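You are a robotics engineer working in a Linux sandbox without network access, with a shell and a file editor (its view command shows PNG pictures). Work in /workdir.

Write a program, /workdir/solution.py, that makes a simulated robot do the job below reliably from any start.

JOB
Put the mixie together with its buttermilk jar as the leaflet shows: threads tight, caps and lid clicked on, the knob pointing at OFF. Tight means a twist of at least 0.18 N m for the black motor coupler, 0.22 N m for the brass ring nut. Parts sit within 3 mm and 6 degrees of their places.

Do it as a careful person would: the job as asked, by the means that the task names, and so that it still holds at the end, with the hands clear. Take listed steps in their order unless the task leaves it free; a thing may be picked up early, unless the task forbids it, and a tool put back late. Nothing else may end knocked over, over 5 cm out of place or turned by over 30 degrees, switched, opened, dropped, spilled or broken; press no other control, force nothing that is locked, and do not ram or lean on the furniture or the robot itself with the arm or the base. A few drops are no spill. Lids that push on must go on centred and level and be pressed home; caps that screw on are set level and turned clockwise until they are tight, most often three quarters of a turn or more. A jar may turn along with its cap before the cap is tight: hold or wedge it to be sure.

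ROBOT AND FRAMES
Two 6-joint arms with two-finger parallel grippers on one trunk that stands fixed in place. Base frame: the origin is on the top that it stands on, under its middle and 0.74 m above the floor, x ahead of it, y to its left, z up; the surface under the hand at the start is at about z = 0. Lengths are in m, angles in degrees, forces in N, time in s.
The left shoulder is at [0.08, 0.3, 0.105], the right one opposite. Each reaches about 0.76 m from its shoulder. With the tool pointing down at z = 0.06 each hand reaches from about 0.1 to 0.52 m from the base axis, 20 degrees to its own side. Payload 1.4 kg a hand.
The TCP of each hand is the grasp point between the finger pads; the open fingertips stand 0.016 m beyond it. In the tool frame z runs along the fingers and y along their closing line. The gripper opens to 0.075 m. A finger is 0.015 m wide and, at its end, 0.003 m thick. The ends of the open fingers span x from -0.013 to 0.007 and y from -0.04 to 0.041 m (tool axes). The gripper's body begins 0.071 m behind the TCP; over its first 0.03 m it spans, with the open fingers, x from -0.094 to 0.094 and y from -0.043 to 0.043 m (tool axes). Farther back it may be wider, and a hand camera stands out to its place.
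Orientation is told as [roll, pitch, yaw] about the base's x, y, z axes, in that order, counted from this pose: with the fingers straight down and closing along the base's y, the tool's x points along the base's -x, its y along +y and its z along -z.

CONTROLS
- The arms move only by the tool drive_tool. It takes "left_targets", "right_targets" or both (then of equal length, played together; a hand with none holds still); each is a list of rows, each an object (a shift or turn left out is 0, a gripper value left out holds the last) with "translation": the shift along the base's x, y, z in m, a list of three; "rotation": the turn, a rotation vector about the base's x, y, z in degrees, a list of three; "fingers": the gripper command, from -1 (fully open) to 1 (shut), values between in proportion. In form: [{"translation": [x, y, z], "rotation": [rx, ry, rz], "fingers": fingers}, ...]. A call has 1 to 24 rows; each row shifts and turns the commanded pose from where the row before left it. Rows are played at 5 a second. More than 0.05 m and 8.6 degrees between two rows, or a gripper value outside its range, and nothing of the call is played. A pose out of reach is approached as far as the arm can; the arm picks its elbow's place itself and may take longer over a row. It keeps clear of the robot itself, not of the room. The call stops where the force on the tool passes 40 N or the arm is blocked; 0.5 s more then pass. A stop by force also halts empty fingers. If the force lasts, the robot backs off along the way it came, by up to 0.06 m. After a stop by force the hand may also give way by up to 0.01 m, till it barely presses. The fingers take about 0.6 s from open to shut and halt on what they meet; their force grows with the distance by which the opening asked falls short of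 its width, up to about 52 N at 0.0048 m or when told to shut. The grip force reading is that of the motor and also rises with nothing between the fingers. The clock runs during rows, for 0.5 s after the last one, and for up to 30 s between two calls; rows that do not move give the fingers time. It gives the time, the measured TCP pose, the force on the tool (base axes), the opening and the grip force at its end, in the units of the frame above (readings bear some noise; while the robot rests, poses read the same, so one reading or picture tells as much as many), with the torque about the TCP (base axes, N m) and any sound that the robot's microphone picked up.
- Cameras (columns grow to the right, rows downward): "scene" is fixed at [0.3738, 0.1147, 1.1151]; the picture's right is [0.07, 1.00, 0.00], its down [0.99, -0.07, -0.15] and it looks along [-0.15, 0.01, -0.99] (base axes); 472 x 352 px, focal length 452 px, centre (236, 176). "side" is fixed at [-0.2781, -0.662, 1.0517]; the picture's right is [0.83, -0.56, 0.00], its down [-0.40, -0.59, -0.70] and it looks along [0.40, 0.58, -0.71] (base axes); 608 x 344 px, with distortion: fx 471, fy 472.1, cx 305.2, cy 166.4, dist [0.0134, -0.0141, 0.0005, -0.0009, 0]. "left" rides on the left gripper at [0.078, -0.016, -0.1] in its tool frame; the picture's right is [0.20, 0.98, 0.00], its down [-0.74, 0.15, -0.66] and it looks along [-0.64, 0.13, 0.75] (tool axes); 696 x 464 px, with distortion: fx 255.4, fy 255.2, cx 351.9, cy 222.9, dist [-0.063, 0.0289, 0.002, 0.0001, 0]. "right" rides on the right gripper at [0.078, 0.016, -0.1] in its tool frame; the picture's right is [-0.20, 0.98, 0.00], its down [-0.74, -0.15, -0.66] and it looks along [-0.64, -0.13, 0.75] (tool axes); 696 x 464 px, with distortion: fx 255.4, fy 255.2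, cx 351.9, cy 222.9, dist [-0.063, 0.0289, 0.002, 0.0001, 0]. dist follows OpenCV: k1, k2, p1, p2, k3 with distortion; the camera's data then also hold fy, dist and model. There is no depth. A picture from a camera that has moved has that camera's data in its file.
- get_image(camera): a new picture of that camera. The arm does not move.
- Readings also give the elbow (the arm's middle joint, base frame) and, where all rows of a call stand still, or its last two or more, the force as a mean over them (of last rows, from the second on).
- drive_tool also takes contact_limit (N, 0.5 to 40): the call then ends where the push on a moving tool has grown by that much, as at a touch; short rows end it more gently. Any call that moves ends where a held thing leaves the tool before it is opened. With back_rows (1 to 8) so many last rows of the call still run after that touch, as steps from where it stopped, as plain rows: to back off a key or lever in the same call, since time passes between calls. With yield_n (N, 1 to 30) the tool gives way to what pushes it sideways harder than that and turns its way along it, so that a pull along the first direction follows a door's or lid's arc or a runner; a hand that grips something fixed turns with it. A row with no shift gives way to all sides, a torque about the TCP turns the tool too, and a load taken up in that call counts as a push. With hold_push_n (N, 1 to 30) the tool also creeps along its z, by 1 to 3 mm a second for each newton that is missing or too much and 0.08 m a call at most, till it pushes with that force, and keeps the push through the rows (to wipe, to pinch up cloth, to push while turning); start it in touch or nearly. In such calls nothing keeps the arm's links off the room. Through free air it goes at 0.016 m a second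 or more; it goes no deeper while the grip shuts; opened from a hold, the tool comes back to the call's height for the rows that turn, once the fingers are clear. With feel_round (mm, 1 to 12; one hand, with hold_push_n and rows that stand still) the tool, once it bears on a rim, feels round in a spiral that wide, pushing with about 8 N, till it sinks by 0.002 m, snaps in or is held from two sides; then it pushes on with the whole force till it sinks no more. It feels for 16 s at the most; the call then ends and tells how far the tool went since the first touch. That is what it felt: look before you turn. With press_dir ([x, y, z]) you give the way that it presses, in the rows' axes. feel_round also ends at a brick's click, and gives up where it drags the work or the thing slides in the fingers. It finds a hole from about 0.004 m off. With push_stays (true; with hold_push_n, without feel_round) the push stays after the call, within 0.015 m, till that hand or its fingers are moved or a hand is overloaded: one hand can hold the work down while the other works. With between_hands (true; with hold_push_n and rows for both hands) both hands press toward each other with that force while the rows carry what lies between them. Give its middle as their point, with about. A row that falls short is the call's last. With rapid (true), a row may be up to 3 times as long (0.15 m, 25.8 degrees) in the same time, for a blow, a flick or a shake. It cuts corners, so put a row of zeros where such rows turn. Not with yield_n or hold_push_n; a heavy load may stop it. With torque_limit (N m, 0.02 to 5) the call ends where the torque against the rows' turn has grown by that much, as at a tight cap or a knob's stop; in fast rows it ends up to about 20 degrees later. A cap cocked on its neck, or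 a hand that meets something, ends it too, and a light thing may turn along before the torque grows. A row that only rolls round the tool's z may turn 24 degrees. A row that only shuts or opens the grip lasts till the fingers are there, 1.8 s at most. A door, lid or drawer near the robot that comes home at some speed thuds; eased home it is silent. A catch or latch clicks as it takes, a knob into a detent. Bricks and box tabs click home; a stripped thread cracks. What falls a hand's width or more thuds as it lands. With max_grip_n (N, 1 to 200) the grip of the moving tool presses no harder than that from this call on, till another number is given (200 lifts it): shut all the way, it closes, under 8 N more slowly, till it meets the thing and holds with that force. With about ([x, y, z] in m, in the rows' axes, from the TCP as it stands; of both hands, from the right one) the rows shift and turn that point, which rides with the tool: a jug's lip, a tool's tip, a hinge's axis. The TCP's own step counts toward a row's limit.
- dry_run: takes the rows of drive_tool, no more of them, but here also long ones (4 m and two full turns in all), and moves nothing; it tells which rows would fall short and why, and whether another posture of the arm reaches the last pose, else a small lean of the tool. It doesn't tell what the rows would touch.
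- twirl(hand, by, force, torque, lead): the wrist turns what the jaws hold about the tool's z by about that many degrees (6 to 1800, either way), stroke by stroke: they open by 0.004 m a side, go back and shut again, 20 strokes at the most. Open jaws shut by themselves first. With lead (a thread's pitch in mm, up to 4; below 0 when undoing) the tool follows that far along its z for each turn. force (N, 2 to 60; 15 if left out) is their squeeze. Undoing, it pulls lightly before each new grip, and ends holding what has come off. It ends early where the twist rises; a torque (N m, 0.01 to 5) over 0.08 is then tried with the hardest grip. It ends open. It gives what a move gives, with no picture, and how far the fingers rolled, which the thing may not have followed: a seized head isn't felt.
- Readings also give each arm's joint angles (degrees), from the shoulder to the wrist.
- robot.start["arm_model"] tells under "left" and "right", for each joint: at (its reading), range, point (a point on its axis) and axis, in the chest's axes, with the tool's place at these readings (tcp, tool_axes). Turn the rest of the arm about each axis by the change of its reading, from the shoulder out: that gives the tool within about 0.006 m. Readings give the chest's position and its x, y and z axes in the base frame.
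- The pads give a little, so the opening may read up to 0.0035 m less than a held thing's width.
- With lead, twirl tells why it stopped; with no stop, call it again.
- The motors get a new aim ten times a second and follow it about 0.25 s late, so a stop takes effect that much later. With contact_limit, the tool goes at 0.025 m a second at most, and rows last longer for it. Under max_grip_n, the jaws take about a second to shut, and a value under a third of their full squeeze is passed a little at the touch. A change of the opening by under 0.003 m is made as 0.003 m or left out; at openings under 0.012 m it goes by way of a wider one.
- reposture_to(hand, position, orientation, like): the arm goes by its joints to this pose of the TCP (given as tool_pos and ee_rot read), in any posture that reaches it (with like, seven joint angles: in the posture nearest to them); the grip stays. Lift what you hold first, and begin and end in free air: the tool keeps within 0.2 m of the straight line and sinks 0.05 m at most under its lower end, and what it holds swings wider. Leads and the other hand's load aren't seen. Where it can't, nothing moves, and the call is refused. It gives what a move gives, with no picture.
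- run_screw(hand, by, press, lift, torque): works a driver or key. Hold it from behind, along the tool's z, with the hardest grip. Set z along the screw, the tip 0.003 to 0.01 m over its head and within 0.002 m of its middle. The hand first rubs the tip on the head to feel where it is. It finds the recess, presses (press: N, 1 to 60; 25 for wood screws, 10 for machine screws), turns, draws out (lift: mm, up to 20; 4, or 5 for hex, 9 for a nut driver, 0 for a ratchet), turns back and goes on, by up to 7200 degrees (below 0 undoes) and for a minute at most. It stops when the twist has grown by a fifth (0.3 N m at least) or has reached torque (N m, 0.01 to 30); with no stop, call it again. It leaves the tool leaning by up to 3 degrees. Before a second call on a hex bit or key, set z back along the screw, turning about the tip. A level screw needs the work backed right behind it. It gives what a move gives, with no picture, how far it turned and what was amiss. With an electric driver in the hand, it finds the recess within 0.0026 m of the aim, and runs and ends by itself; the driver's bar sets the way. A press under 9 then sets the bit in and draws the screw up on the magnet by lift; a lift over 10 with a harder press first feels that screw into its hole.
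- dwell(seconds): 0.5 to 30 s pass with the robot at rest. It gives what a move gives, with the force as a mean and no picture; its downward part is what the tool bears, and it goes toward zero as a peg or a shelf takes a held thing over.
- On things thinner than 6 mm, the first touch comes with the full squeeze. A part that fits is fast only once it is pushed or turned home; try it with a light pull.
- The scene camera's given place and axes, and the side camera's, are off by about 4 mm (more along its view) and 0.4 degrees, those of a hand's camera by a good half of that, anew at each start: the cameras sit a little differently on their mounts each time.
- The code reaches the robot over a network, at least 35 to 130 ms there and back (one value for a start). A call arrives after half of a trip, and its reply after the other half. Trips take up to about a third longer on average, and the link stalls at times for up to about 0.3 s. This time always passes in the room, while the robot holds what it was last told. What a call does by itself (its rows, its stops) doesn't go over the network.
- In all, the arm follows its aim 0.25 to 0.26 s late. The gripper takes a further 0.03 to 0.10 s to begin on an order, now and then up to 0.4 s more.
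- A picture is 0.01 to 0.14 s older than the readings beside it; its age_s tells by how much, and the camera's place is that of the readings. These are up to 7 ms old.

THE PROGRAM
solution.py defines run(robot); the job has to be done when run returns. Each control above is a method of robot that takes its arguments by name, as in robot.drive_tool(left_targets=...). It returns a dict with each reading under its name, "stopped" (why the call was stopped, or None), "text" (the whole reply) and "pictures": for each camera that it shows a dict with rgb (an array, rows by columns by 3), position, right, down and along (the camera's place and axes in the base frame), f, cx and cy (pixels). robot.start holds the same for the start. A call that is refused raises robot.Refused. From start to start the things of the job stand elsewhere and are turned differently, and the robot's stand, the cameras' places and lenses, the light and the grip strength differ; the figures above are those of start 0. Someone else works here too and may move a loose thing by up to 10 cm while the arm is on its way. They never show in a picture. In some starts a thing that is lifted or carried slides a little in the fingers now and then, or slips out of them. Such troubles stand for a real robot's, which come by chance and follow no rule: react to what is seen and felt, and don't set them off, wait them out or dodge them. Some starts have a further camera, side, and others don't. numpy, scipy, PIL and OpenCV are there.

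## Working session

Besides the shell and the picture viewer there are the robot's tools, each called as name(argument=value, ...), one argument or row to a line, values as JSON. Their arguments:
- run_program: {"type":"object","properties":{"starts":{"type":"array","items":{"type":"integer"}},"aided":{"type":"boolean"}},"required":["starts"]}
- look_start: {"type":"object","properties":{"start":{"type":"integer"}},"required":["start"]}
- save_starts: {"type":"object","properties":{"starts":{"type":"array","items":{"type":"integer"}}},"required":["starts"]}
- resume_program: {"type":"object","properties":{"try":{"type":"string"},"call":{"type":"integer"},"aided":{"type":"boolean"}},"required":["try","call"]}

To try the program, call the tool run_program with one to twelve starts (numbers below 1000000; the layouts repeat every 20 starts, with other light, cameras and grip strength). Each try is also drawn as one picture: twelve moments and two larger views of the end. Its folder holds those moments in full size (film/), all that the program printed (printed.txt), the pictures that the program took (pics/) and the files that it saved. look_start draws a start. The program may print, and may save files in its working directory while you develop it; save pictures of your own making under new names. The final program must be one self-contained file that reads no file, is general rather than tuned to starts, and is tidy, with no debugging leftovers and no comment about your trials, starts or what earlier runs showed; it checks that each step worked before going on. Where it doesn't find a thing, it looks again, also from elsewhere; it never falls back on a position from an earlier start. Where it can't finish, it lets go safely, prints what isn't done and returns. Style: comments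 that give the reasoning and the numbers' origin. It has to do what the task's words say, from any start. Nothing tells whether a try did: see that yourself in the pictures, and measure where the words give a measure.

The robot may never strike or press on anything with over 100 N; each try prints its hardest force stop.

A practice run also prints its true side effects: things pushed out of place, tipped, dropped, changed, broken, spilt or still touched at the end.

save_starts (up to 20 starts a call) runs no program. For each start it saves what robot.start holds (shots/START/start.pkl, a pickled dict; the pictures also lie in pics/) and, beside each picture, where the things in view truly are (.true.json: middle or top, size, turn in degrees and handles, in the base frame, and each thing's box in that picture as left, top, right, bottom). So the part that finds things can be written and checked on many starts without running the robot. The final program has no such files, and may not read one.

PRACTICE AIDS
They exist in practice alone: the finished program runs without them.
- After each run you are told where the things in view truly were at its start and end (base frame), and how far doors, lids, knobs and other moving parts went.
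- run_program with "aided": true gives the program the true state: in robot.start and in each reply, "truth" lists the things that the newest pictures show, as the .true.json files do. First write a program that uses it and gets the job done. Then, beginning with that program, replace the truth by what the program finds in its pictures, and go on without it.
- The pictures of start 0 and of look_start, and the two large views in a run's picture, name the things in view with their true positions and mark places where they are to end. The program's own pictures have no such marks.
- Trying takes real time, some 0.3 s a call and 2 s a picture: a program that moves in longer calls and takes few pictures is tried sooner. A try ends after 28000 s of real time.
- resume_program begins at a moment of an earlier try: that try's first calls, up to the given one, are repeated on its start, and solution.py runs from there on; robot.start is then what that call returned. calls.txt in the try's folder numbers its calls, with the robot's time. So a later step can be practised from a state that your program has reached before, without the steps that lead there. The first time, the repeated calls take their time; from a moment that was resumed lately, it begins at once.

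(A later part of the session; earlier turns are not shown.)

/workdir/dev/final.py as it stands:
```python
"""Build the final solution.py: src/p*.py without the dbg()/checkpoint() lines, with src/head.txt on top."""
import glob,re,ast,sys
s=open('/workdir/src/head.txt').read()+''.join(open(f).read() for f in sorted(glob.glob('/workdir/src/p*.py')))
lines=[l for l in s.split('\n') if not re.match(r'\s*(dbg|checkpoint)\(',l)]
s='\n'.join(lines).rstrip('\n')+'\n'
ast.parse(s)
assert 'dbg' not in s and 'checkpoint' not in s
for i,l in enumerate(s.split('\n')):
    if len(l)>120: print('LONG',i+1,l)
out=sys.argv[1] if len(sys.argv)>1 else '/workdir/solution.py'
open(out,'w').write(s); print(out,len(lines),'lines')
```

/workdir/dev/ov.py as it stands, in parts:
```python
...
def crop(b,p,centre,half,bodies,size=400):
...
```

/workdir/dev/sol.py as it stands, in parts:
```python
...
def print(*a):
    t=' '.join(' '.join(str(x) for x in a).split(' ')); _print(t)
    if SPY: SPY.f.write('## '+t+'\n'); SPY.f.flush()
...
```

```bash
cd /workdir && python3 dev/final.py && python3 -c "import solution" && awk 'length>120' solution.py | wc -l; grep -n 'dbg\|checkpoint\|open(\|pickle\|truth\|imwrite' solution.py; grep -n '^import\|^from' solution.py; grep -n 'print(' solution.py; grep -n '#' solution.py | grep -v '# ----' | sed -E 's/^([0-9]+):.*# /\1 /' | cut -c1-125; python3 - <<'E'
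import ast,re,collections
s=open('/workdir/solution.py').read(); t=ast.parse(s)
w=collections.Counter(re.findall(r'[A-Za-z_]\w*',s))
names=[n.name for n in ast.walk(t) if isinstance(n,(ast.FunctionDef,ast.ClassDef))]+[x.id for n in t.body if isinstance(n,ast.Assign) for x in ast.walk(n) if isinstance(x,ast.Name) and isinstance(x.ctx,ast.Store)]
print('unused:',[n for n in names if w[n]<2])
E
cp solution.py old/final_045.py
```

```text
/workdir/solution.py 1993 lines
0
7:from the side. Threads are turned till the wrist feels the twist, push fits are pressed till they click,
9:from wherever the part then is.
11:import copy
12:import itertools
13:from contextlib import suppress
15:import cv2
16:import numpy as np
17:from scipy.linalg import block_diag
18:from scipy.spatial import ConvexHull
19:from scipy.spatial.transform import Rotation
1924:            print(f'The {name} was pressed hard several times and looks home, but no click was heard.')
1964:                print(f'{name}: {error}')
1979:                print(f'The {arm.side} hand is not put away: {error}.')
1989:        print('The mixie is put together.')
1991:        print(f'Not done: {", ".join(to_do)} ({error}).')
172 Along the line the face's radius is u + v t; it is met where that equals the line's radius.
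203 Brightness and two colour differences: in these a change of colour counts for more than a shadow.
255 All sizes are in mm, measured from hand-camera pictures. A part's frame lies on its axis, at its
256 lowest point; with all frames turned alike the mixie looks as in the leaflet.
332 Upright cylinders (x, y, top, radius) that cover each part.
340 A finger in its own frame: tool axes, with the pad at y = 0 and the back toward +y. It is a beak:
341 nearly straight on the camera's side, with a wing that sweeps out toward -x.
344 z, x, x, y
345 the middle between the fingertips, in the tool frame
346 their corner that touches first when the tool leans outward
359 One Kalman filter holds the arms' errors, the camera mounts and the poses of all parts. Every
360 picture corrects it by the edges of the known shapes, so the arms are calibrated as they work.
444 Pixel motion for a nudge of the body against the camera, and that nudge for each state.
447 Blur and small errors of the shapes shift a whole outline, most of all in depth.
528 Keep 1.5 mm away from the outline of another body, whose own edge would mislead.
607 colour casts shift each ratio by up to 0.15
619 Each part's colour, and radius and height (mm) of a circle on its upper face that shows it.
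633 Coloured places (mm) that tell how a part is turned: the panel, the lugs, the handle, the pointer.
638 places inside it, for views from the side
647 a dark finger's edge would pass for a mark
655 the grid covers the table from the trunk to just short of the leaflet, whose drawings mislead
710 heights are unsure
719 A short piece of outline fits on many things.
728 the tool's axes at roll, pitch and yaw zero
730 Fitted to calibration pictures: how far each joint gives per N m of weight, and half its play.
733 N m for each radian that a joint lags its command
735 the joint that pitches the hand; its range ends where the tool would stand upright high up
764 rows fall short before the elbow is straight
765 Errors: joint zeros, sag, joint scale, a passing rest that fades as the arm moves, and
766 the seat of each joint on the link before it.
837 Rough masses (kg) beyond each joint; the sag figures were fitted with the same ones.
904 What the wrist can't give at the end of its range is made up by slanting the force outward.
936 The joints' zeros and the shoulder's shift account for all but about 4 mm of the arm's error.
946 kept free round a travelling arm; it trails and sags by up to 10 mm
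947 a pole on a foot, sized by dry runs
948 Height and its leeway: the motor stands on the table, two parts sit on pegs, the others on a tray's floor.
951 How well the outline of a part that is in its place agrees with a picture.
974 quality of the best sighting at the place believed; 1 is usual
1027 the nut also sets it level
1031 about two pixels apart
1037 edge points that may agree by accident; fewer on a plain tray
1060 A peg or a corner of the motor can look like a part: the better sighting keeps a name or a place.
1119 The leaflet leans on the wall beyond the trays.
1199 also said where the arm would meet the robot itself
1228 the arm's reach may end before that
1237 as far as the arm reaches
1268 Friction and load account for up to 4 mm; more means that the command is not where it was reckoned.
1302 A good view is worth a few millimetres of room, but no more.
1330 N at the most; beyond that the pads slide down the part
1348 degrees by which the jar's wall widens upward
1349 beyond this lean the hand's camera would come down on a tray's rim
1350 from which side each new try at a step prefers to take the part
1351 nineteen in twenty true sightings are better than this
1352 between the pads a part can slide and swivel
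1353 a part that is let go may sink and settle
1362 A leaning fingertip dips by its 6 mm half width.
1456 Near full stretch, a few millimetres more take many degrees of the elbow.
1500 The pads centre the part and stand it square between them.
1527 A part's place is at least 35 mm from its tray's rim; a wider part is set farther in.
1551 The last 5 mm only load the soft joints, by about 3 N.
1559 N m beyond the friction; the task asks for 0.18 and 0.22, and readings scatter by 0.05
1561 degrees by which it is set ahead, since it ends about that far back once the nut is tight
1562 N; push fits take up to about 25
1652 both hands reach best just ahead of the trunk
1712 its lugs have to meet the motor's slots
1738 The arm and its pads give, unread, by about 0.2 mm for each N.
1743 A hard push is only for a part that has found its guide.
1750 Ease off, but not all the way: the arm springs back and might pull a catch open again.
1759 the pads creep down the seal till their tips stand on the foot, so it needs a new grip
1764 The parts below have some play, and the motor may give way.
1795 Unread, the arm gives by up to 0.55 mm for each N; more than that, and the tips have slid off.
1811 With this light squeeze the pads slip before the thread can take harm.
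1817 each 2 degrees add up to 0.15 N m
1834 at that end the hand hides the nut
1857 the thread's and the wrist's friction show as about 0.1 N m
1858 the threads take 3 and 4 turns
1863 The hand may have met something; only a twist that comes back after a new grip is the thread's.
1913 it sinks as it is let go
1935 What is on its guide stays there: pulling at it might lift or drag the whole mixie.
1944 a fresh start from elsewhere
1990 whatever went wrong, the hands have to let go safely
unused: ['run', '__matmul__', '__call__', 'X']
```

run_program(
  starts=[249,250,251,252,253,254,255,256,257,258,265,268],
)

```text
start 249: the program ran to its end; ended at 1836 s after 1005 calls; force stops 0; side effects: none; picture: runs/045_start249/film.png
truly, at the start (base frame, m): mixie motor middle [0.277, 0.11, 0.059], turned -92.0 degrees; grey drip shield middle [0.242, -0.065, 0.008], turned -90.0 degrees; jar spindle middle [0.242, -0.225, 0.042], turned -90.0 degrees; black jar foot middle [0.227, 0.48, 0.037], turned -85.0 degrees; red seal middle [0.223, 0.304, 0.015], turned -85.0 degrees; steel mixie jar middle [0.396, 0.462, 0.038], turned -85.0 degrees; orange spacer middle [0.313, 0.311, 0.016], turned -85.0 degrees; wavy whipper middle [0.332, -0.16, 0.01], turned -90.0 degrees; black motor coupler middle [0.242, -0.145, 0.014], turned -90.0 degrees; brass ring nut middle [0.332, -0.07, 0.01], turned -90.0 degrees; blue spindle cap middle [0.332, -0.25, 0.013], turned -90.0 degrees; white jar lid middle [0.442, -0.11, 0.018], turned -90.0 degrees; red lid stopper middle [0.447, -0.26, 0.015], turned -90.0 degrees; speed knob middle [0.408, 0.318, 0.013], turned -85.0 degrees; teal tray middle [0.325, 0.412, 0.011], turned -85.0 degrees; dark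 green tray middle [0.357, -0.17, 0.007], turned -90.0 degrees
truly, at the end (base frame, m): mixie motor middle [0.277, 0.11, 0.059], turned -92.0 degrees; jar spindle middle [0.307, 0.11, 0.157], turned -62.0 degrees; black jar foot middle [0.306, 0.108, 0.133], turned 149.0 degrees; red seal middle [0.306, 0.111, 0.145], turned -155.0 degrees; steel mixie jar middle [0.306, 0.09, 0.182], turned -92.0 degrees; orange spacer middle [0.307, 0.111, 0.169], turned -134.0 degrees; wavy whipper middle [0.307, 0.111, 0.179], turned -77.0 degrees; black motor coupler middle [0.307, 0.109, 0.117], turned -57.0 degrees; brass ring nut middle [0.307, 0.11, 0.157], turned -94.0 degrees; blue spindle cap middle [0.331, -0.157, 0.013], turned 142.0 degrees; white jar lid middle [0.442, -0.11, 0.018], turned -90.0 degrees; red lid stopper middle [0.447, -0.26, 0.015], turned -90.0 degrees; speed knob middle [0.407, 0.318, 0.013], turned -85.0 degrees; dishcloth middle [0.156, -0.497, 0.019], its own corners [[0.114, -0.474, 0.001], [0.111, -0.553, 0.007], [0.253, -0.544, 0.002], [0.3, -0.422, 0.001]], 27% lying open; teal tray middle [0.325, 0.412, 0.011], turned -85.0 degrees; dark green tray middle [0.357, -0.17, 0.007], turned -90.0 degrees
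cap: the cap does not enter its place
cap: something is in the left hand's way
cap: the cap does not enter its place
cap: the cap does not enter its place
cap: the cap does not enter its place
cap: the cap does not enter its place
cap: the cap does not enter its place
cap: the cap does not enter its place
Not done: cap, lid, stopper, knob (the cap does not enter its place).

start 250: the program ran to its end; ended at 1529 s after 834 calls; force stops 0; side effects: none; picture: runs/045_start250/film.png
truly, at the start (base frame, m): mixie motor middle [0.292, 0.101, 0.059], turned -84.0 degrees; grey drip shield middle [0.242, -0.065, 0.008], turned -90.0 degrees; jar spindle middle [0.242, -0.225, 0.042], turned -90.0 degrees; black jar foot middle [0.243, 0.489, 0.037], turned -89.0 degrees; red seal middle [0.23, 0.314, 0.015], turned -89.0 degrees; steel mixie jar middle [0.411, 0.462, 0.038], turned -89.0 degrees; orange spacer middle [0.32, 0.316, 0.016], turned -89.0 degrees; wavy whipper middle [0.332, -0.16, 0.01], turned -90.0 degrees; black motor coupler middle [0.242, -0.145, 0.014], turned -90.0 degrees; brass ring nut middle [0.332, -0.07, 0.01], turned -90.0 degrees; blue spindle cap middle [0.332, -0.25, 0.013], turned -90.0 degrees; white jar lid middle [0.442, -0.11, 0.018], turned -90.0 degrees; red lid stopper middle [0.447, -0.26, 0.015], turned -90.0 degrees; speed knob middle [0.415, 0.319, 0.013], turned -89.0 degrees; teal tray middle [0.337, 0.417, 0.011], turned -89.0 degrees; dark green tray middle [0.357, -0.17, 0.007], turned -90.0 degrees
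truly, at the end (base frame, m): mixie motor middle [0.292, 0.101, 0.059], turned -84.0 degrees; grey drip shield middle [0.322, 0.105, 0.104], turned -62.0 degrees; black jar foot middle [0.32, 0.101, 0.133], turned 155.0 degrees; red seal middle [0.321, 0.104, 0.145], turned -163.0 degrees; steel mixie jar middle [0.322, 0.082, 0.182], turned -85.0 degrees; orange spacer middle [0.322, 0.104, 0.169], turned -130.0 degrees; wavy whipper middle [0.322, 0.104, 0.179], turned -61.0 degrees; black motor coupler middle [0.322, 0.104, 0.117], turned -45.0 degrees; brass ring nut middle [0.321, 0.104, 0.157], turned -97.0 degrees; white jar lid middle [0.321, 0.103, 0.224], turned -96.0 degrees; red lid stopper middle [0.321, 0.103, 0.24], turned -102.0 degrees; speed knob middle [0.21, 0.092, 0.051], turned -84.0 degrees; dishcloth middle [0.156, -0.497, 0.019], its own corners [[0.114, -0.474, 0.001], [0.111, -0.553, 0.007], [0.253, -0.544, 0.002], [0.3, -0.422, 0.001]], 27% lying open; teal tray middle [0.337, 0.417, 0.011], turned -89.0 degrees; dark green tray middle [0.357, -0.17, 0.007], turned -90.0 degrees
stopper: a pose is out of the right arm's reach
stopper: a pose is out of the right arm's reach
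The mixie is put together.

start 251: the program ran to its end; ended at 1557 s after 845 calls; force stops 0; side effects: none; picture: runs/045_start251/film.png
truly, at the start (base frame, m): mixie motor middle [0.284, 0.11, 0.059], turned -96.0 degrees; grey drip shield middle [0.242, -0.065, 0.008], turned -90.0 degrees; jar spindle middle [0.242, -0.225, 0.042], turned -90.0 degrees; black jar foot middle [0.265, 0.465, 0.037], turned -90.0 degrees; red seal middle [0.247, 0.29, 0.015], turned -90.0 degrees; steel mixie jar middle [0.432, 0.434, 0.038], turned -90.0 degrees; orange spacer middle [0.337, 0.29, 0.016], turned -90.0 degrees; wavy whipper middle [0.332, -0.16, 0.01], turned -90.0 degrees; black motor coupler middle [0.242, -0.145, 0.014], turned -90.0 degrees; brass ring nut middle [0.332, -0.07, 0.01], turned -90.0 degrees; blue spindle cap middle [0.332, -0.25, 0.013], turned -90.0 degrees; white jar lid middle [0.442, -0.11, 0.018], turned -90.0 degrees; red lid stopper middle [0.447, -0.26, 0.015], turned -90.0 degrees; speed knob middle [0.432, 0.29, 0.013], turned -90.0 degrees; teal tray middle [0.357, 0.39, 0.011], turned -90.0 degrees; dark green tray middle [0.357, -0.17, 0.007], turned -90.0 degrees
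truly, at the end (base frame, m): mixie motor middle [0.284, 0.11, 0.059], turned -96.0 degrees; grey drip shield middle [0.314, 0.107, 0.104], turned -96.0 degrees; jar spindle middle [0.314, 0.107, 0.157], turned -60.0 degrees; black jar foot middle [0.312, 0.104, 0.133], turned 144.0 degrees; red seal middle [0.313, 0.106, 0.145], turned -141.0 degrees; steel mixie jar middle [0.312, 0.084, 0.182], turned -95.0 degrees; orange spacer middle [0.314, 0.106, 0.169], turned -112.0 degrees; wavy whipper middle [0.314, 0.106, 0.179], turned -59.0 degrees; black motor coupler middle [0.314, 0.107, 0.117], turned -43.0 degrees; brass ring nut middle [0.314, 0.106, 0.157], turned -95.0 degrees; blue spindle cap middle [0.314, 0.107, 0.194], turned -61.0 degrees; white jar lid middle [0.314, 0.105, 0.224], turned -82.0 degrees; red lid stopper middle [0.314, 0.105, 0.24], turned -37.0 degrees; speed knob middle [0.202, 0.119, 0.051], turned -97.0 degrees; dishcloth middle [0.156, -0.497, 0.019], its own corners [[0.114, -0.474, 0.001], [0.111, -0.553, 0.007], [0.253, -0.544, 0.002], [0.3, -0.422, 0.001]], 27% lying open; teal tray middle [0.357, 0.39, 0.011], turned -90.0 degrees
shield: the shield was moved
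lid: the lid slipped out of the fingers
The mixie is put together.

start 252: the program ran to its end; ended at 1583 s after 877 calls; force stops 0; side effects: none; picture: runs/045_start252/film.png
truly, at the start (base frame, m): mixie motor middle [0.313, 0.104, 0.059], turned -85.0 degrees; grey drip shield middle [0.234, -0.061, 0.008], turned -91.0 degrees; jar spindle middle [0.23, -0.221, 0.042], turned -91.0 degrees; black jar foot middle [0.23, 0.463, 0.037], turned -86.0 degrees; red seal middle [0.224, 0.288, 0.015], turned -86.0 degrees; steel mixie jar middle [0.399, 0.443, 0.038], turned -86.0 degrees; orange spacer middle [0.314, 0.294, 0.016], turned -86.0 degrees; wavy whipper middle [0.322, -0.158, 0.01], turned -91.0 degrees; black motor coupler middle [0.232, -0.141, 0.014], turned -91.0 degrees; brass ring nut middle [0.324, -0.068, 0.01], turned -91.0 degrees; blue spindle cap middle [0.32, -0.248, 0.013], turned -91.0 degrees; white jar lid middle [0.433, -0.111, 0.018], turned -91.0 degrees; red lid stopper middle [0.435, -0.261, 0.015], turned -91.0 degrees; speed knob middle [0.408, 0.3, 0.013], turned -86.0 degrees; teal tray middle [0.327, 0.395, 0.011], turned -86.0 degrees; dark green tray middle [0.347, -0.169, 0.007], turned -91.0 degrees
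truly, at the end (base frame, m): mixie motor middle [0.313, 0.104, 0.059], turned -85.0 degrees; grey drip shield middle [0.343, 0.107, 0.104], turned -61.0 degrees; black jar foot middle [0.342, 0.104, 0.133], turned 154.0 degrees; red seal middle [0.342, 0.107, 0.145], turned -146.0 degrees; steel mixie jar middle [0.344, 0.086, 0.182], turned -85.0 degrees; orange spacer middle [0.343, 0.107, 0.169], turned -117.0 degrees; black motor coupler middle [0.343, 0.107, 0.117], turned -55.0 degrees; brass ring nut middle [0.343, 0.107, 0.157], turned -80.0 degrees; blue spindle cap middle [0.343, 0.107, 0.194], turned -57.0 degrees; white jar lid middle [0.343, 0.107, 0.224], turned -93.0 degrees; red lid stopper middle [0.343, 0.107, 0.24], turned -12.0 degrees; speed knob middle [0.231, 0.097, 0.051], turned -85.0 degrees; dishcloth middle [0.156, -0.497, 0.019], its own corners [[0.114, -0.474, 0.001], [0.111, -0.553, 0.007], [0.253, -0.544, 0.002], [0.3, -0.422, 0.001]], 27% lying open; teal tray middle [0.327, 0.395, 0.011], turned -86.0 degrees; dark green tray middle [0.347, -0.169, 0.007], turned -91.0 degrees
The mixie is put together.

start 253: the program ran to its end; ended at 1507 s after 823 calls; force stops 0; side effects: none; picture: runs/045_start253/film.png
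truly, at the start (base frame, m): mixie motor middle [0.327, 0.094, 0.059], turned -87.0 degrees; grey drip shield middle [0.236, -0.07, 0.008], turned -97.0 degrees; jar spindle middle [0.215, -0.229, 0.042], turned -97.0 degrees; black jar foot middle [0.237, 0.482, 0.037], turned -86.0 degrees; red seal middle [0.233, 0.307, 0.015], turned -86.0 degrees; steel mixie jar middle [0.406, 0.464, 0.038], turned -86.0 degrees; orange spacer middle [0.323, 0.314, 0.016], turned -86.0 degrees; wavy whipper middle [0.313, -0.176, 0.01], turned -97.0 degrees; black motor coupler middle [0.226, -0.149, 0.014], turned -97.0 degrees; brass ring nut middle [0.325, -0.087, 0.01], turned -97.0 degrees; blue spindle cap middle [0.301, -0.265, 0.013], turned -97.0 degrees; white jar lid middle [0.428, -0.141, 0.018], turned -97.0 degrees; red lid stopper middle [0.414, -0.29, 0.015], turned -97.0 degrees; speed knob middle [0.417, 0.321, 0.013], turned -86.0 degrees; dark green tray middle [0.336, -0.189, 0.007], turned -97.0 degrees; teal tray middle [0.335, 0.415, 0.011], turned -86.0 degrees
truly, at the end (base frame, m): mixie motor middle [0.327, 0.094, 0.059], turned -87.0 degrees; grey drip shield middle [0.357, 0.095, 0.104], turned -67.0 degrees; black jar foot middle [0.357, 0.093, 0.133], turned 152.0 degrees; red seal middle [0.359, 0.095, 0.145], turned -151.0 degrees; steel mixie jar middle [0.358, 0.075, 0.182], turned -88.0 degrees; orange spacer middle [0.358, 0.096, 0.169], turned -122.0 degrees; black motor coupler middle [0.357, 0.096, 0.117], turned -61.0 degrees; brass ring nut middle [0.358, 0.095, 0.157], turned -85.0 degrees; blue spindle cap middle [0.357, 0.096, 0.194], turned -52.0 degrees; white jar lid middle [0.357, 0.096, 0.224], turned -82.0 degrees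; red lid stopper middle [0.357, 0.096, 0.24], turned -17.0 degrees; speed knob middle [0.244, 0.091, 0.051], turned -87.0 degrees; dishcloth middle [0.156, -0.497, 0.019], its own corners [[0.114, -0.474, 0.001], [0.111, -0.553, 0.007], [0.253, -0.544, 0.002], [0.3, -0.422, 0.001]], 27% lying open; teal tray middle [0.335, 0.415, 0.011], turned -86.0 degrees; dark green tray middle [0.336, -0.189, 0.007], turned -97.0 degrees
The mixie is put together.

start 254: the program ran to its end; ended at 1487 s after 808 calls; force stops 0; side effects: none; picture: runs/045_start254/film.png
truly, at the start (base frame, m): mixie motor middle [0.316, 0.101, 0.059], turned -89.0 degrees; grey drip shield middle [0.233, -0.058, 0.008], turned -95.0 degrees; jar spindle middle [0.218, -0.217, 0.042], turned -95.0 degrees; black jar foot middle [0.226, 0.466, 0.037], turned -83.0 degrees; red seal middle [0.231, 0.291, 0.015], turned -83.0 degrees; steel mixie jar middle [0.396, 0.457, 0.038], turned -83.0 degrees; orange spacer middle [0.32, 0.302, 0.016], turned -83.0 degrees; wavy whipper middle [0.314, -0.161, 0.01], turned -95.0 degrees; black motor coupler middle [0.226, -0.138, 0.014], turned -95.0 degrees; brass ring nut middle [0.322, -0.071, 0.01], turned -95.0 degrees; blue spindle cap middle [0.306, -0.25, 0.013], turned -95.0 degrees; white jar lid middle [0.428, -0.12, 0.018], turned -95.0 degrees; red lid stopper middle [0.42, -0.27, 0.015], turned -95.0 degrees; speed knob middle [0.415, 0.314, 0.013], turned -83.0 degrees; teal tray middle [0.327, 0.404, 0.011], turned -83.0 degrees; dark green tray middle [0.338, -0.173, 0.007], turned -95.0 degrees
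truly, at the end (base frame, m): mixie motor middle [0.316, 0.101, 0.059], turned -89.0 degrees; grey drip shield middle [0.346, 0.102, 0.104], turned -62.0 degrees; jar spindle middle [0.346, 0.102, 0.157], turned -58.0 degrees; black jar foot middle [0.345, 0.099, 0.133], turned 150.0 degrees; red seal middle [0.346, 0.102, 0.145], turned -144.0 degrees; steel mixie jar middle [0.347, 0.08, 0.182], turned -90.0 degrees; orange spacer middle [0.347, 0.102, 0.169], turned -112.0 degrees; wavy whipper middle [0.347, 0.102, 0.179], turned -61.0 degrees; black motor coupler middle [0.346, 0.102, 0.117], turned -45.0 degrees; brass ring nut middle [0.347, 0.101, 0.157], turned -84.0 degrees; blue spindle cap middle [0.346, 0.102, 0.194], turned -64.0 degrees; white jar lid middle [0.347, 0.101, 0.224], turned -97.0 degrees; red lid stopper middle [0.347, 0.101, 0.24], turned -14.0 degrees; speed knob middle [0.233, 0.1, 0.051], turned -89.0 degrees; dishcloth middle [0.156, -0.497, 0.019], its own corners [[0.114, -0.474, 0.001], [0.111, -0.553, 0.007], [0.253, -0.544, 0.002], [0.3, -0.422, 0.001]], 27% lying open; teal tray middle [0.327, 0.404, 0.011], turned -83.0 degrees
shield: the shield was moved
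The mixie is put together.

start 255: the program ran to its end; ended at 1492 s after 800 calls; force stops 0; side effects: none; picture: runs/045_start255/film.png
truly, at the start (base frame, m): mixie motor middle [0.296, 0.122, 0.059], turned -86.0 degrees; grey drip shield middle [0.235, -0.058, 0.008], turned -89.0 degrees; jar spindle middle [0.239, -0.218, 0.042], turned -89.0 degrees; black jar foot middle [0.253, 0.478, 0.037], turned -89.0 degrees; red seal middle [0.238, 0.302, 0.015], turned -89.0 degrees; steel mixie jar middle [0.421, 0.449, 0.038], turned -89.0 degrees; orange spacer middle [0.328, 0.304, 0.016], turned -89.0 degrees; wavy whipper middle [0.327, -0.151, 0.01], turned -89.0 degrees; black motor coupler middle [0.237, -0.138, 0.014], turned -89.0 degrees; brass ring nut middle [0.325, -0.061, 0.01], turned -89.0 degrees; blue spindle cap middle [0.329, -0.241, 0.013], turned -89.0 degrees; white jar lid middle [0.436, -0.098, 0.018], turned -89.0 degrees; red lid stopper middle [0.444, -0.248, 0.015], turned -89.0 degrees; speed knob middle [0.423, 0.305, 0.013], turned -89.0 degrees; teal tray middle [0.347, 0.404, 0.011], turned -89.0 degrees; dark green tray middle [0.352, -0.16, 0.007], turned -89.0 degrees
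truly, at the end (base frame, m): mixie motor middle [0.296, 0.122, 0.059], turned -86.0 degrees; grey drip shield middle [0.327, 0.124, 0.104], turned -56.0 degrees; black jar foot middle [0.325, 0.121, 0.133], turned 154.0 degrees; red seal middle [0.327, 0.123, 0.145], turned -139.0 degrees; steel mixie jar middle [0.327, 0.102, 0.182], turned -85.0 degrees; orange spacer middle [0.327, 0.123, 0.169], turned -122.0 degrees; black motor coupler middle [0.326, 0.124, 0.117], turned -38.0 degrees; brass ring nut middle [0.326, 0.123, 0.157], turned -77.0 degrees; blue spindle cap middle [0.327, 0.124, 0.194], turned -55.0 degrees; white jar lid middle [0.325, 0.123, 0.224], turned -75.0 degrees; red lid stopper middle [0.325, 0.123, 0.24], turned -10.0 degrees; speed knob middle [0.214, 0.115, 0.051], turned -85.0 degrees; dishcloth middle [0.156, -0.497, 0.019], its own corners [[0.114, -0.474, 0.001], [0.111, -0.553, 0.007], [0.253, -0.544, 0.002], [0.3, -0.422, 0.001]], 27% lying open; teal tray middle [0.347, 0.404, 0.011], turned -89.0 degrees; dark green tray middle [0.352, -0.16, 0.007], turned -89.0 degrees
The mixie is put together.

start 256: the program ran to its end; ended at 1572 s after 862 calls; force stops 0; side effects: none; picture: runs/045_start256/film.png
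truly, at the start (base frame, m): mixie motor middle [0.313, 0.103, 0.059], turned -83.0 degrees; grey drip shield middle [0.227, -0.067, 0.008], turned -91.0 degrees; jar spindle middle [0.223, -0.227, 0.042], turned -91.0 degrees; black jar foot middle [0.217, 0.48, 0.037], turned -82.0 degrees; red seal middle [0.224, 0.304, 0.015], turned -82.0 degrees; steel mixie jar middle [0.387, 0.473, 0.038], turned -82.0 degrees; orange spacer middle [0.313, 0.317, 0.016], turned -82.0 degrees; wavy whipper middle [0.315, -0.164, 0.01], turned -91.0 degrees; black motor coupler middle [0.225, -0.147, 0.014], turned -91.0 degrees; brass ring nut middle [0.317, -0.074, 0.01], turned -91.0 degrees; blue spindle cap middle [0.313, -0.254, 0.013], turned -91.0 degrees; white jar lid middle [0.426, -0.117, 0.018], turned -91.0 degrees; red lid stopper middle [0.427, -0.267, 0.015], turned -91.0 degrees; speed knob middle [0.407, 0.33, 0.013], turned -82.0 degrees; dark green tray middle [0.34, -0.174, 0.007], turned -91.0 degrees; teal tray middle [0.319, 0.419, 0.011], turned -82.0 degrees
truly, at the end (base frame, m): mixie motor middle [0.313, 0.103, 0.059], turned -83.0 degrees; grey drip shield middle [0.343, 0.107, 0.104], turned -57.0 degrees; jar spindle middle [0.342, 0.106, 0.157], turned -54.0 degrees; black jar foot middle [0.341, 0.104, 0.133], turned 157.0 degrees; red seal middle [0.342, 0.106, 0.145], turned -147.0 degrees; steel mixie jar middle [0.345, 0.085, 0.182], turned -82.0 degrees; orange spacer middle [0.342, 0.106, 0.169], turned -118.0 degrees; wavy whipper middle [0.342, 0.106, 0.179], turned -62.0 degrees; black motor coupler middle [0.343, 0.107, 0.117], turned -32.0 degrees; brass ring nut middle [0.342, 0.106, 0.157], turned -75.0 degrees; blue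 spindle cap middle [0.342, 0.106, 0.194], turned -60.0 degrees; white jar lid middle [0.342, 0.106, 0.224], turned -78.0 degrees; red lid stopper middle [0.342, 0.106, 0.24], turned -11.0 degrees; speed knob middle [0.23, 0.093, 0.051], turned -83.0 degrees; dishcloth middle [0.156, -0.497, 0.019], its own corners [[0.114, -0.474, 0.001], [0.111, -0.553, 0.007], [0.253, -0.544, 0.002], [0.3, -0.422, 0.001]], 27% lying open; teal tray middle [0.319, 0.419, 0.011], turned -82.0 degrees
coupler: the coupler was moved
The mixie is put together.

start 257: the program ran to its end; ended at 1592 s after 857 calls; force stops 0; side effects: none; picture: runs/045_start257/film.png
truly, at the start (base frame, m): mixie motor middle [0.305, 0.104, 0.059], turned -92.0 degrees; grey drip shield middle [0.229, -0.068, 0.008], turned -91.0 degrees; jar spindle middle [0.228, -0.228, 0.042], turned -91.0 degrees; black jar foot middle [0.242, 0.468, 0.037], turned -93.0 degrees; red seal middle [0.216, 0.294, 0.015], turned -93.0 degrees; steel mixie jar middle [0.408, 0.429, 0.038], turned -93.0 degrees; orange spacer middle [0.306, 0.29, 0.016], turned -93.0 degrees; wavy whipper middle [0.318, -0.164, 0.01], turned -91.0 degrees; black motor coupler middle [0.228, -0.148, 0.014], turned -91.0 degrees; brass ring nut middle [0.319, -0.074, 0.01], turned -91.0 degrees; blue spindle cap middle [0.317, -0.254, 0.013], turned -91.0 degrees; white jar lid middle [0.429, -0.115, 0.018], turned -91.0 degrees; red lid stopper middle [0.432, -0.265, 0.015], turned -91.0 degrees; speed knob middle [0.401, 0.285, 0.013], turned -93.0 degrees; teal tray middle [0.331, 0.389, 0.011], turned -93.0 degrees; dark green tray middle [0.343, -0.174, 0.007], turned -91.0 degrees
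truly, at the end (base frame, m): mixie motor middle [0.305, 0.104, 0.059], turned -92.0 degrees; grey drip shield middle [0.335, 0.104, 0.104], turned -59.0 degrees; jar spindle middle [0.335, 0.103, 0.157], turned -55.0 degrees; black jar foot middle [0.334, 0.101, 0.133], turned 148.0 degrees; red seal middle [0.335, 0.104, 0.145], turned -158.0 degrees; steel mixie jar middle [0.335, 0.083, 0.182], turned -94.0 degrees; orange spacer middle [0.335, 0.103, 0.169], turned -111.0 degrees; wavy whipper middle [0.335, 0.103, 0.179], turned -62.0 degrees; blue spindle cap middle [0.335, 0.103, 0.194], turned -62.0 degrees; white jar lid middle [0.336, 0.104, 0.224], turned -93.0 degrees; red lid stopper middle [0.336, 0.104, 0.24], turned -12.0 degrees; speed knob middle [0.222, 0.107, 0.051], turned -92.0 degrees; dishcloth middle [0.156, -0.497, 0.019], its own corners [[0.114, -0.474, 0.001], [0.111, -0.553, 0.007], [0.253, -0.544, 0.002], [0.3, -0.422, 0.001]], 27% lying open; teal tray middle [0.331, 0.389, 0.011], turned -93.0 degrees; dark green tray middle [0.343, -0.174, 0.007], turned -91.0 degrees
jar: the jar is not home
The mixie is put together.

start 258: the program ran to its end; ended at 1486 s after 817 calls; force stops 0; side effects: none; picture: runs/045_start258/film.png
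truly, at the start (base frame, m): mixie motor middle [0.291, 0.092, 0.059], turned -88.0 degrees; grey drip shield middle [0.242, -0.065, 0.008], turned -90.0 degrees; jar spindle middle [0.242, -0.225, 0.042], turned -90.0 degrees; black jar foot middle [0.254, 0.496, 0.037], turned -95.0 degrees; red seal middle [0.22, 0.323, 0.015], turned -95.0 degrees; steel mixie jar middle [0.418, 0.449, 0.038], turned -95.0 degrees; orange spacer middle [0.309, 0.314, 0.016], turned -95.0 degrees; wavy whipper middle [0.332, -0.16, 0.01], turned -90.0 degrees; black motor coupler middle [0.242, -0.145, 0.014], turned -90.0 degrees; brass ring nut middle [0.332, -0.07, 0.01], turned -90.0 degrees; blue spindle cap middle [0.332, -0.25, 0.013], turned -90.0 degrees; white jar lid middle [0.442, -0.11, 0.018], turned -90.0 degrees; red lid stopper middle [0.447, -0.26, 0.015], turned -90.0 degrees; speed knob middle [0.404, 0.305, 0.013], turned -95.0 degrees; teal tray middle [0.339, 0.412, 0.011], turned -95.0 degrees; dark green tray middle [0.357, -0.17, 0.007], turned -90.0 degrees
truly, at the end (base frame, m): mixie motor middle [0.292, 0.092, 0.059], turned -88.0 degrees; grey drip shield middle [0.321, 0.094, 0.104], turned -118.0 degrees; jar spindle middle [0.321, 0.093, 0.157], turned -57.0 degrees; black jar foot middle [0.32, 0.09, 0.133], turned 152.0 degrees; red seal middle [0.32, 0.093, 0.145], turned -174.0 degrees; steel mixie jar middle [0.322, 0.072, 0.182], turned -87.0 degrees; orange spacer middle [0.321, 0.092, 0.169], turned -140.0 degrees; wavy whipper middle [0.321, 0.093, 0.179], turned -62.0 degrees; black motor coupler middle [0.322, 0.094, 0.117], turned -60.0 degrees; brass ring nut middle [0.321, 0.093, 0.157], turned -143.0 degrees; blue spindle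 cap middle [0.321, 0.093, 0.194], turned -64.0 degrees; white jar lid middle [0.321, 0.093, 0.224], turned -96.0 degrees; red lid stopper middle [0.321, 0.093, 0.24], turned -39.0 degrees; speed knob middle [0.209, 0.089, 0.051], turned -87.0 degrees; dishcloth middle [0.156, -0.497, 0.019], its own corners [[0.114, -0.474, 0.001], [0.111, -0.553, 0.007], [0.253, -0.544, 0.002], [0.3, -0.422, 0.001]], 27% lying open; teal tray middle [0.339, 0.412, 0.011], turned -96.0 degrees
shield: the shield was moved
shield: something is in the left hand's way
The mixie is put together.

start 265: the program ran to its end; ended at 1367 s after 779 calls; force stops 0; side effects: none; picture: runs/045_start265/film.png
truly, at the start (base frame, m): mixie motor middle [0.27, 0.007, 0.059], turned -95.0 degrees; grey drip shield middle [0.236, -0.159, 0.008], turned -92.0 degrees; jar spindle middle [0.231, -0.319, 0.042], turned -92.0 degrees; black jar foot middle [0.24, 0.357, 0.037], turned -92.0 degrees; red seal middle [0.217, 0.183, 0.015], turned -92.0 degrees; steel mixie jar middle [0.406, 0.321, 0.038], turned -92.0 degrees; orange spacer middle [0.307, 0.18, 0.016], turned -92.0 degrees; wavy whipper middle [0.323, -0.257, 0.01], turned -92.0 degrees; black motor coupler middle [0.234, -0.239, 0.014], turned -92.0 degrees; brass ring nut middle [0.326, -0.167, 0.01], turned -92.0 degrees; blue spindle cap middle [0.32, -0.347, 0.013], turned -92.0 degrees; white jar lid middle [0.435, -0.21, 0.018], turned -92.0 degrees; red lid stopper middle [0.435, -0.36, 0.015], turned -92.0 degrees; speed knob middle [0.402, 0.178, 0.013], turned -92.0 degrees; dark green tray middle [0.348, -0.268, 0.007], turned -92.0 degrees; teal tray middle [0.33, 0.28, 0.011], turned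 -92.0 degrees
truly, at the end (base frame, m): mixie motor middle [0.27, 0.007, 0.059], turned -95.0 degrees; jar spindle middle [0.3, 0.004, 0.157], turned -2.0 degrees; black jar foot middle [0.298, 0.002, 0.133], turned 145.0 degrees; red seal middle [0.299, 0.005, 0.145], turned -121.0 degrees; steel mixie jar middle [0.297, -0.018, 0.182], turned -96.0 degrees; orange spacer middle [0.299, 0.004, 0.169], turned -117.0 degrees; wavy whipper middle [0.299, 0.004, 0.179], turned -49.0 degrees; black motor coupler middle [0.3, 0.004, 0.117], turned -28.0 degrees; blue spindle cap middle [0.3, 0.004, 0.194], turned -27.0 degrees; white jar lid middle [0.299, 0.003, 0.224], turned -53.0 degrees; red lid stopper middle [0.299, 0.003, 0.24], turned -29.0 degrees; speed knob middle [0.4, 0.177, 0.013], turned -96.0 degrees; dishcloth middle [0.156, -0.597, 0.019], its own corners [[0.114, -0.574, 0.001], [0.111, -0.653, 0.007], [0.253, -0.644, 0.002], [0.3, -0.522, 0.001]], 27% lying open; teal tray middle [0.33, 0.28, 0.011], turned -92.0 degrees; dark green tray middle [0.348, -0.268, 0.007], turned -92.0 degrees
knob: the right arm fell short of a pose
knob: the left arm fell short of a pose
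knob: the left arm fell short of a pose
knob: the left arm fell short of a pose
knob: the left arm fell short of a pose
knob: the left arm fell short of a pose
knob: the left arm fell short of a pose
knob: the left arm fell short of a pose
Not done: knob (the left arm fell short of a pose).

start 268: the program ran to its end; ended at 1677 s after 952 calls; force stops 0; side effects: none; picture: runs/045_start268/film.png
truly, at the start (base frame, m): mixie motor middle [0.287, 0.0, 0.059], turned -89.0 degrees; grey drip shield middle [0.226, -0.17, 0.008], turned -87.0 degrees; jar spindle middle [0.235, -0.329, 0.042], turned -87.0 degrees; black jar foot middle [0.212, 0.348, 0.037], turned -81.0 degrees; red seal middle [0.221, 0.172, 0.015], turned -81.0 degrees; steel mixie jar middle [0.383, 0.342, 0.038], turned -81.0 degrees; orange spacer middle [0.31, 0.185, 0.016], turned -81.0 degrees; wavy whipper middle [0.321, -0.26, 0.01], turned -87.0 degrees; black motor coupler middle [0.23, -0.25, 0.014], turned -87.0 degrees; brass ring nut middle [0.316, -0.17, 0.01], turned -87.0 degrees; blue spindle cap middle [0.326, -0.35, 0.013], turned -87.0 degrees; white jar lid middle [0.428, -0.204, 0.018], turned -87.0 degrees; red lid stopper middle [0.441, -0.353, 0.015], turned -87.0 degrees; speed knob middle [0.404, 0.2, 0.013], turned -81.0 degrees; dark green tray middle [0.346, -0.268, 0.007], turned -87.0 degrees; teal tray middle [0.315, 0.287, 0.011], turned -81.0 degrees
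truly, at the end (base frame, m): mixie motor middle [0.287, 0.0, 0.059], turned -89.0 degrees; grey drip shield middle [0.316, 0.0, 0.104], turned -75.0 degrees; jar spindle middle [0.316, 0.0, 0.157], turned -14.0 degrees; black jar foot middle [0.319, 0.0, 0.133], turned -88.0 degrees; steel mixie jar middle [0.316, -0.021, 0.182], turned -89.0 degrees; wavy whipper middle [0.316, -0.001, 0.179], turned -46.0 degrees; black motor coupler middle [0.317, 0.0, 0.117], turned -49.0 degrees; brass ring nut middle [0.317, 0.0, 0.157], turned -58.0 degrees; blue spindle cap middle [0.316, 0.0, 0.194], turned -27.0 degrees; white jar lid middle [0.316, 0.0, 0.224], turned -61.0 degrees; red lid stopper middle [0.316, 0.0, 0.24], turned -30.0 degrees; speed knob middle [0.204, -0.002, 0.051], turned -90.0 degrees; dishcloth middle [0.156, -0.597, 0.019], its own corners [[0.114, -0.574, 0.001], [0.111, -0.653, 0.007], [0.253, -0.644, 0.002], [0.3, -0.522, 0.001]], 27% lying open; teal tray middle [0.315, 0.287, 0.011], turned -81.0 degrees; dark green tray middle [0.347, -0.268, 0.007], turned -87.0 degrees
lid: the lid is not where it was
The mixie is put together.
```

View /workdir/runs/045_start265/film.png

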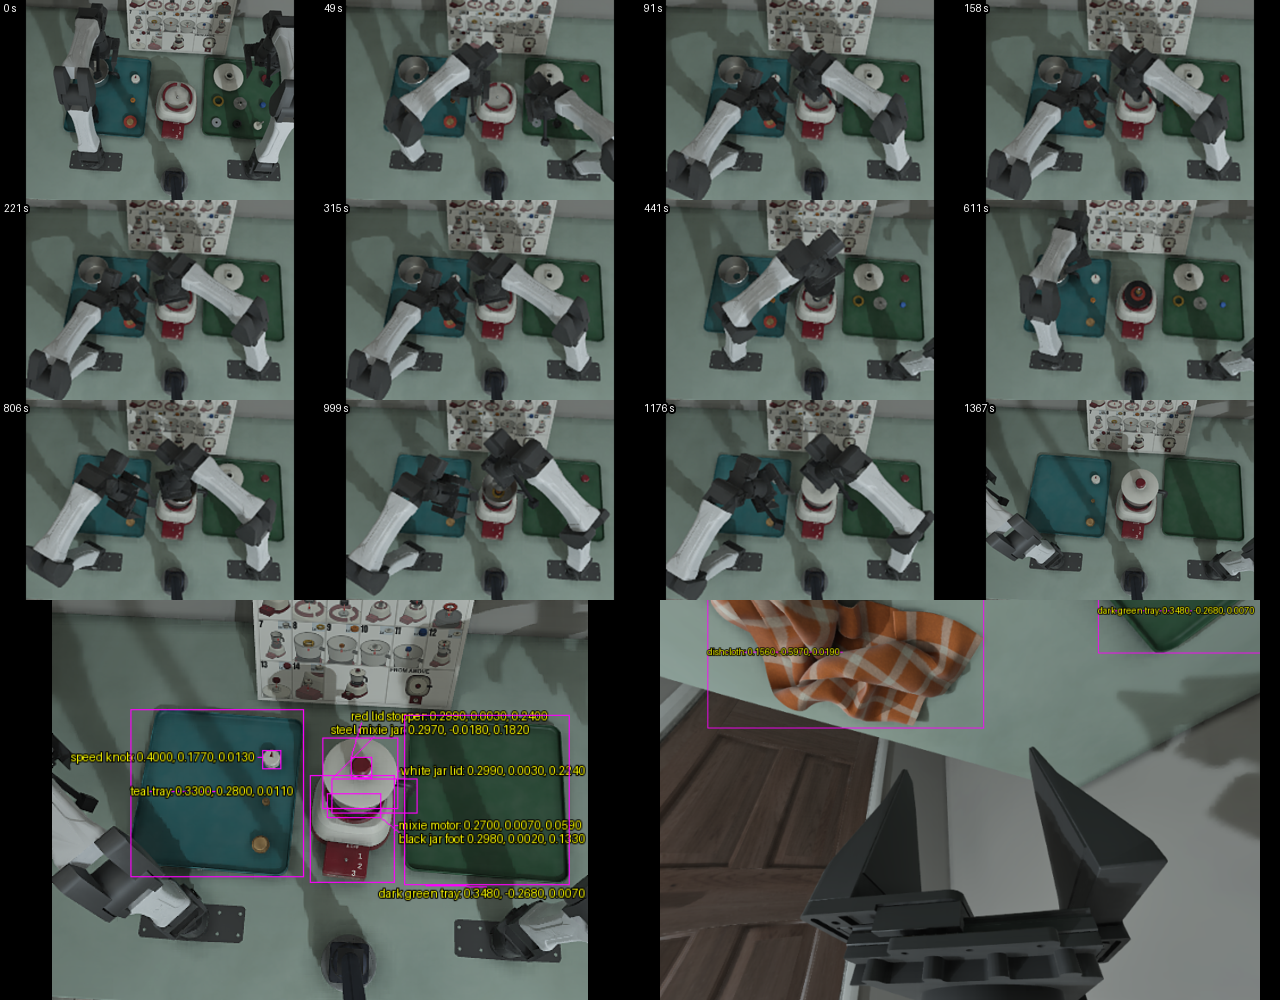

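```bash
cd /workdir; tail -28 runs/045_start265/calls.txt | tr '\n' ';' | sed 's/ s / /g; s/_tool//g'; echo; awk '$2>1080' runs/045_start249/calls.txt | awk '{printf "%s%s ", $1, ($4=="get_image"?"i":"")}' | cut -c1-900; echo; ls runs/045_start249/pics | grep png | sort -n | awk -F_ '$1>640' | head -90 | sed 's/.png//; s/_left/l/; s/_right/r/' | tr '\n' ' '
```

```text
752 1317.8 drive;753 1318.7 drive;754 1320.3 drive;755 1321.3 drive;756 1322.8 drive;757 1323.8 drive;758 1325.4 drive;759 1326.3 drive;760 1327.9 drive;761 1328.9 drive;762 1330.5 drive;763 1331.5 drive;764 1333.0 drive;765 1334.1 drive;766 1335.6 drive;767 1336.6 drive;768 1342.0 drive;769 1343.6 drive;770 1347.4 drive;771 1348.9 drive;772 1354.4 drive;773 1354.5 get_image;774 1357.0 drive;775 1358.5 drive;776 1360.6 drive;777 1360.6 get_image;778 1366.2 drive;779 1367.2 drive;
580 581i 582 583 584 585i 586 587i 588 589 590i 591i 592 593i 594i 595 596 597i 598i 599 600 601 602 603i 604i 605 606 607i 608i 609 610 611 612 613i 614 615i 616 617i 618 619 620 621 622 623 624 625i 626 627 628i 629 630 631i 632i 633 634i 635i 636 637 638 639 640 641i 642i 643 644 645 646i 647i 648 649 650 651 652 653 654 655 656 657 658 659 660 661 662 663 664 665 666i 667i 668 669 670 671 672 673 674i 675 676i 677 678 679i 680i 681 682i 683i 684 685 686 687 688 689i 690i 691 692 693 694 695 696 697 698 699 700i 701 702 703 704i 705 706 707 708 709 710 711i 712 713i 714 715i 716 717 718 719 720 721 722 723i 724 725i 726 727 728i 729i 730 731i 732i 733 734i 735i 736 737 738 739 740 741 742 743 744 745 746 747 748 749 750i 751i 752 753 754 755 756 757 758i 759 760 761 762i 763 764i 765 766i 767 768i 769 770 771 772 773 774i 775 776 777i 778 779 780i 781i 782 783i 784i 785 786 787 788 78

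641l 644l 645r 647l 648r 651l 652r 657l 658r 661l 662r 668l 670l 672l 680l 683l 686l 687r 689l 690r 696l 697r 701l 702r 722l 723r 730l 732l 735l 736r 738l 739r 746l 747r 757l 761l 768l 770l 773l 781l 783l 786l 787r 789l 790r 792l 793r 808l 809r 817l 821l 823l 825l 827l 833l 836l 839l 840r 842l 843r 849l 850r 857l 858r 860l 861r 868l 869r 874l 878l 881l 882r 884l 885r 890l 891r 905l 906r 913l 917l 925l 927l 929l 937l 939l 943l 944r 946l 947r 951l 
```

```bash
cd /workdir && sed -n 728,752p runs/045_start265/calls.txt | tr '\n' ';' | sed 's/ s / /g; s/_tool//g'; cat > solution.py <<'E'
def run(robot):
    print(robot.start['text'])
    print(robot.dwell(seconds=0.5)['text'])
E
python3 - <<'E'
from PIL import Image
fs=['789_left','790_right','792_left','793_right','808_left','809_right']
W,H=720,480
o=Image.new('RGB',(W*2,H*3))
for i,f in enumerate(fs):
    im=Image.open(f'runs/045_start249/pics/{f}.png')
    im=im.crop((230,90,470,250) if 'left' in f else (230,20,470,180)).resize((W,H),Image.LANCZOS)
    o.paste(im,((i%2)*W,(i//2)*H))
o.save('pics/o.png')
E
```

```text
728 1256.2 get_image;729 1256.2 get_image;730 1260.8 drive;731 1260.9 get_image;732 1266.5 drive;733 1266.5 get_image;734 1280.4 drive;735 1285.8 drive;736 1286.8 drive;737 1286.8 get_image;738 1288.5 drive;739 1288.5 get_image;740 1290.4 drive;741 1290.4 get_image;742 1292.3 drive;743 1294.1 drive;744 1296.1 drive;745 1296.1 get_image;746 1301.8 drive;747 1302.7 drive;748 1308.8 drive;749 1309.8 drive;750 1309.8 get_image;751 1316.2 drive;752 1317.8 drive;
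```

resume_program(
  try="045_start265",
  call=754,
)

```text
start 265: the program ran to its end; ended at 1321 s after 1 calls; force stops 0; side effects: mx knob is still touched; picture: runs/046_start265/film.png
truly, at the start (base frame, m): mixie motor middle [0.27, 0.007, 0.059], turned -95.0 degrees; grey drip shield middle [0.236, -0.159, 0.008], turned -92.0 degrees; jar spindle middle [0.231, -0.319, 0.042], turned -92.0 degrees; black jar foot middle [0.24, 0.357, 0.037], turned -92.0 degrees; red seal middle [0.217, 0.183, 0.015], turned -92.0 degrees; steel mixie jar middle [0.406, 0.321, 0.038], turned -92.0 degrees; orange spacer middle [0.307, 0.18, 0.016], turned -92.0 degrees; wavy whipper middle [0.323, -0.257, 0.01], turned -92.0 degrees; black motor coupler middle [0.234, -0.239, 0.014], turned -92.0 degrees; brass ring nut middle [0.326, -0.167, 0.01], turned -92.0 degrees; blue spindle cap middle [0.32, -0.347, 0.013], turned -92.0 degrees; white jar lid middle [0.435, -0.21, 0.018], turned -92.0 degrees; red lid stopper middle [0.435, -0.36, 0.015], turned -92.0 degrees; speed knob middle [0.402, 0.178, 0.013], turned -92.0 degrees; dark green tray middle [0.348, -0.268, 0.007], turned -92.0 degrees; teal tray middle [0.33, 0.28, 0.011], turned -92.0 degrees
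truly, at the end (base frame, m): mixie motor middle [0.27, 0.007, 0.059], turned -95.0 degrees; jar spindle middle [0.3, 0.004, 0.157], turned -2.0 degrees; black jar foot middle [0.298, 0.002, 0.133], turned 145.0 degrees; red seal middle [0.299, 0.005, 0.145], turned -121.0 degrees; steel mixie jar middle [0.297, -0.018, 0.182], turned -96.0 degrees; orange spacer middle [0.299, 0.004, 0.169], turned -117.0 degrees; wavy whipper middle [0.299, 0.004, 0.179], turned -49.0 degrees; black motor coupler middle [0.3, 0.004, 0.117], turned -28.0 degrees; blue spindle cap middle [0.3, 0.004, 0.194], turned -27.0 degrees; white jar lid middle [0.299, 0.003, 0.224], turned -53.0 degrees; red lid stopper middle [0.299, 0.003, 0.24], turned -29.0 degrees; speed knob middle [0.188, 0.016, 0.084], turned -96.0 degrees; dark green tray middle [0.348, -0.268, 0.007], turned -92.0 degrees; teal tray middle [0.33, 0.28, 0.011], turned -92.0 degrees; mixie leaflet middle [0.638, 0.01, 0.133], turned -90.0 degrees
time: 1320.3
left_tool_pos: [0.1789, 0.0013, 0.1049]
left_ee_rot: [2.9, -10.1, -129.3]
left_wrist_force: [0.2, 0.6, -0.7]
left_mean force: [0.01, 0.5, -0.42]
left_ft_torque: [0.0, -0.01, -0.02]
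left_finger_gap: 0.0345
left_grip_force: 44.5
left_joint angles: [71.2, 8.6, 0.0, 98.9, 64.6, 83.0, -57.3]
left_elbow: [0.079, 0.2439, 0.366]
right_tool_pos: [0.1627, -0.1545, 0.1617]
right_ee_rot: [9.3, -13.3, -39.1]
right_wrist_force: [-0.7, 0.6, -0.7]
right_mean force: [0.16, -0.21, 0.11]
right_ft_torque: [0.04, -0.02, -0.01]
right_finger_gap: 0.075
right_grip_force: 0.0
right_joint angles: [53.5, -28.0, 0.0, 116.5, 82.6, 103.5, 90.5]
right_elbow: [-0.0018, -0.3839, 0.338]
left joints allow a turn about the tool's z of: [60.0, 0.0]
chest position: [-0.0, 0.0002, 0.1048]
chest axes: [[1.0, 0.0, 0.0], [0.0, 1.0, 0.0], [0.0, 0.0, 1.0]]
time: 1321.3
left_tool_pos: [0.1789, 0.0013, 0.1049]
left_ee_rot: [2.9, -10.1, -129.3]
left_wrist_force: [0.3, 0.4, -0.6]
left_mean force: [0.02, 0.24, -0.76]
left_ft_torque: [-0.01, -0.03, 0.03]
left_finger_gap: 0.0345
left_grip_force: 44.9
left_joint angles: [71.2, 8.6, 0.0, 98.9, 64.6, 83.0, -57.3]
left_elbow: [0.079, 0.2439, 0.366]
right_tool_pos: [0.1627, -0.1545, 0.1617]
right_ee_rot: [9.3, -13.3, -39.1]
right_wrist_force: [0.1, 0.2, 0.6]
right_mean force: [0.14, -0.09, -0.06]
right_ft_torque: [0.05, 0.03, 0.02]
right_finger_gap: 0.075
right_grip_force: 0.1
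right_joint angles: [53.5, -28.0, 0.0, 116.5, 82.6, 103.5, 90.5]
right_elbow: [-0.0018, -0.3839, 0.338]
chest position: [-0.0, 0.0002, 0.1048]
chest axes: [[1.0, 0.0, 0.0], [0.0, 1.0, 0.0], [0.0, 0.0, 1.0]]
```

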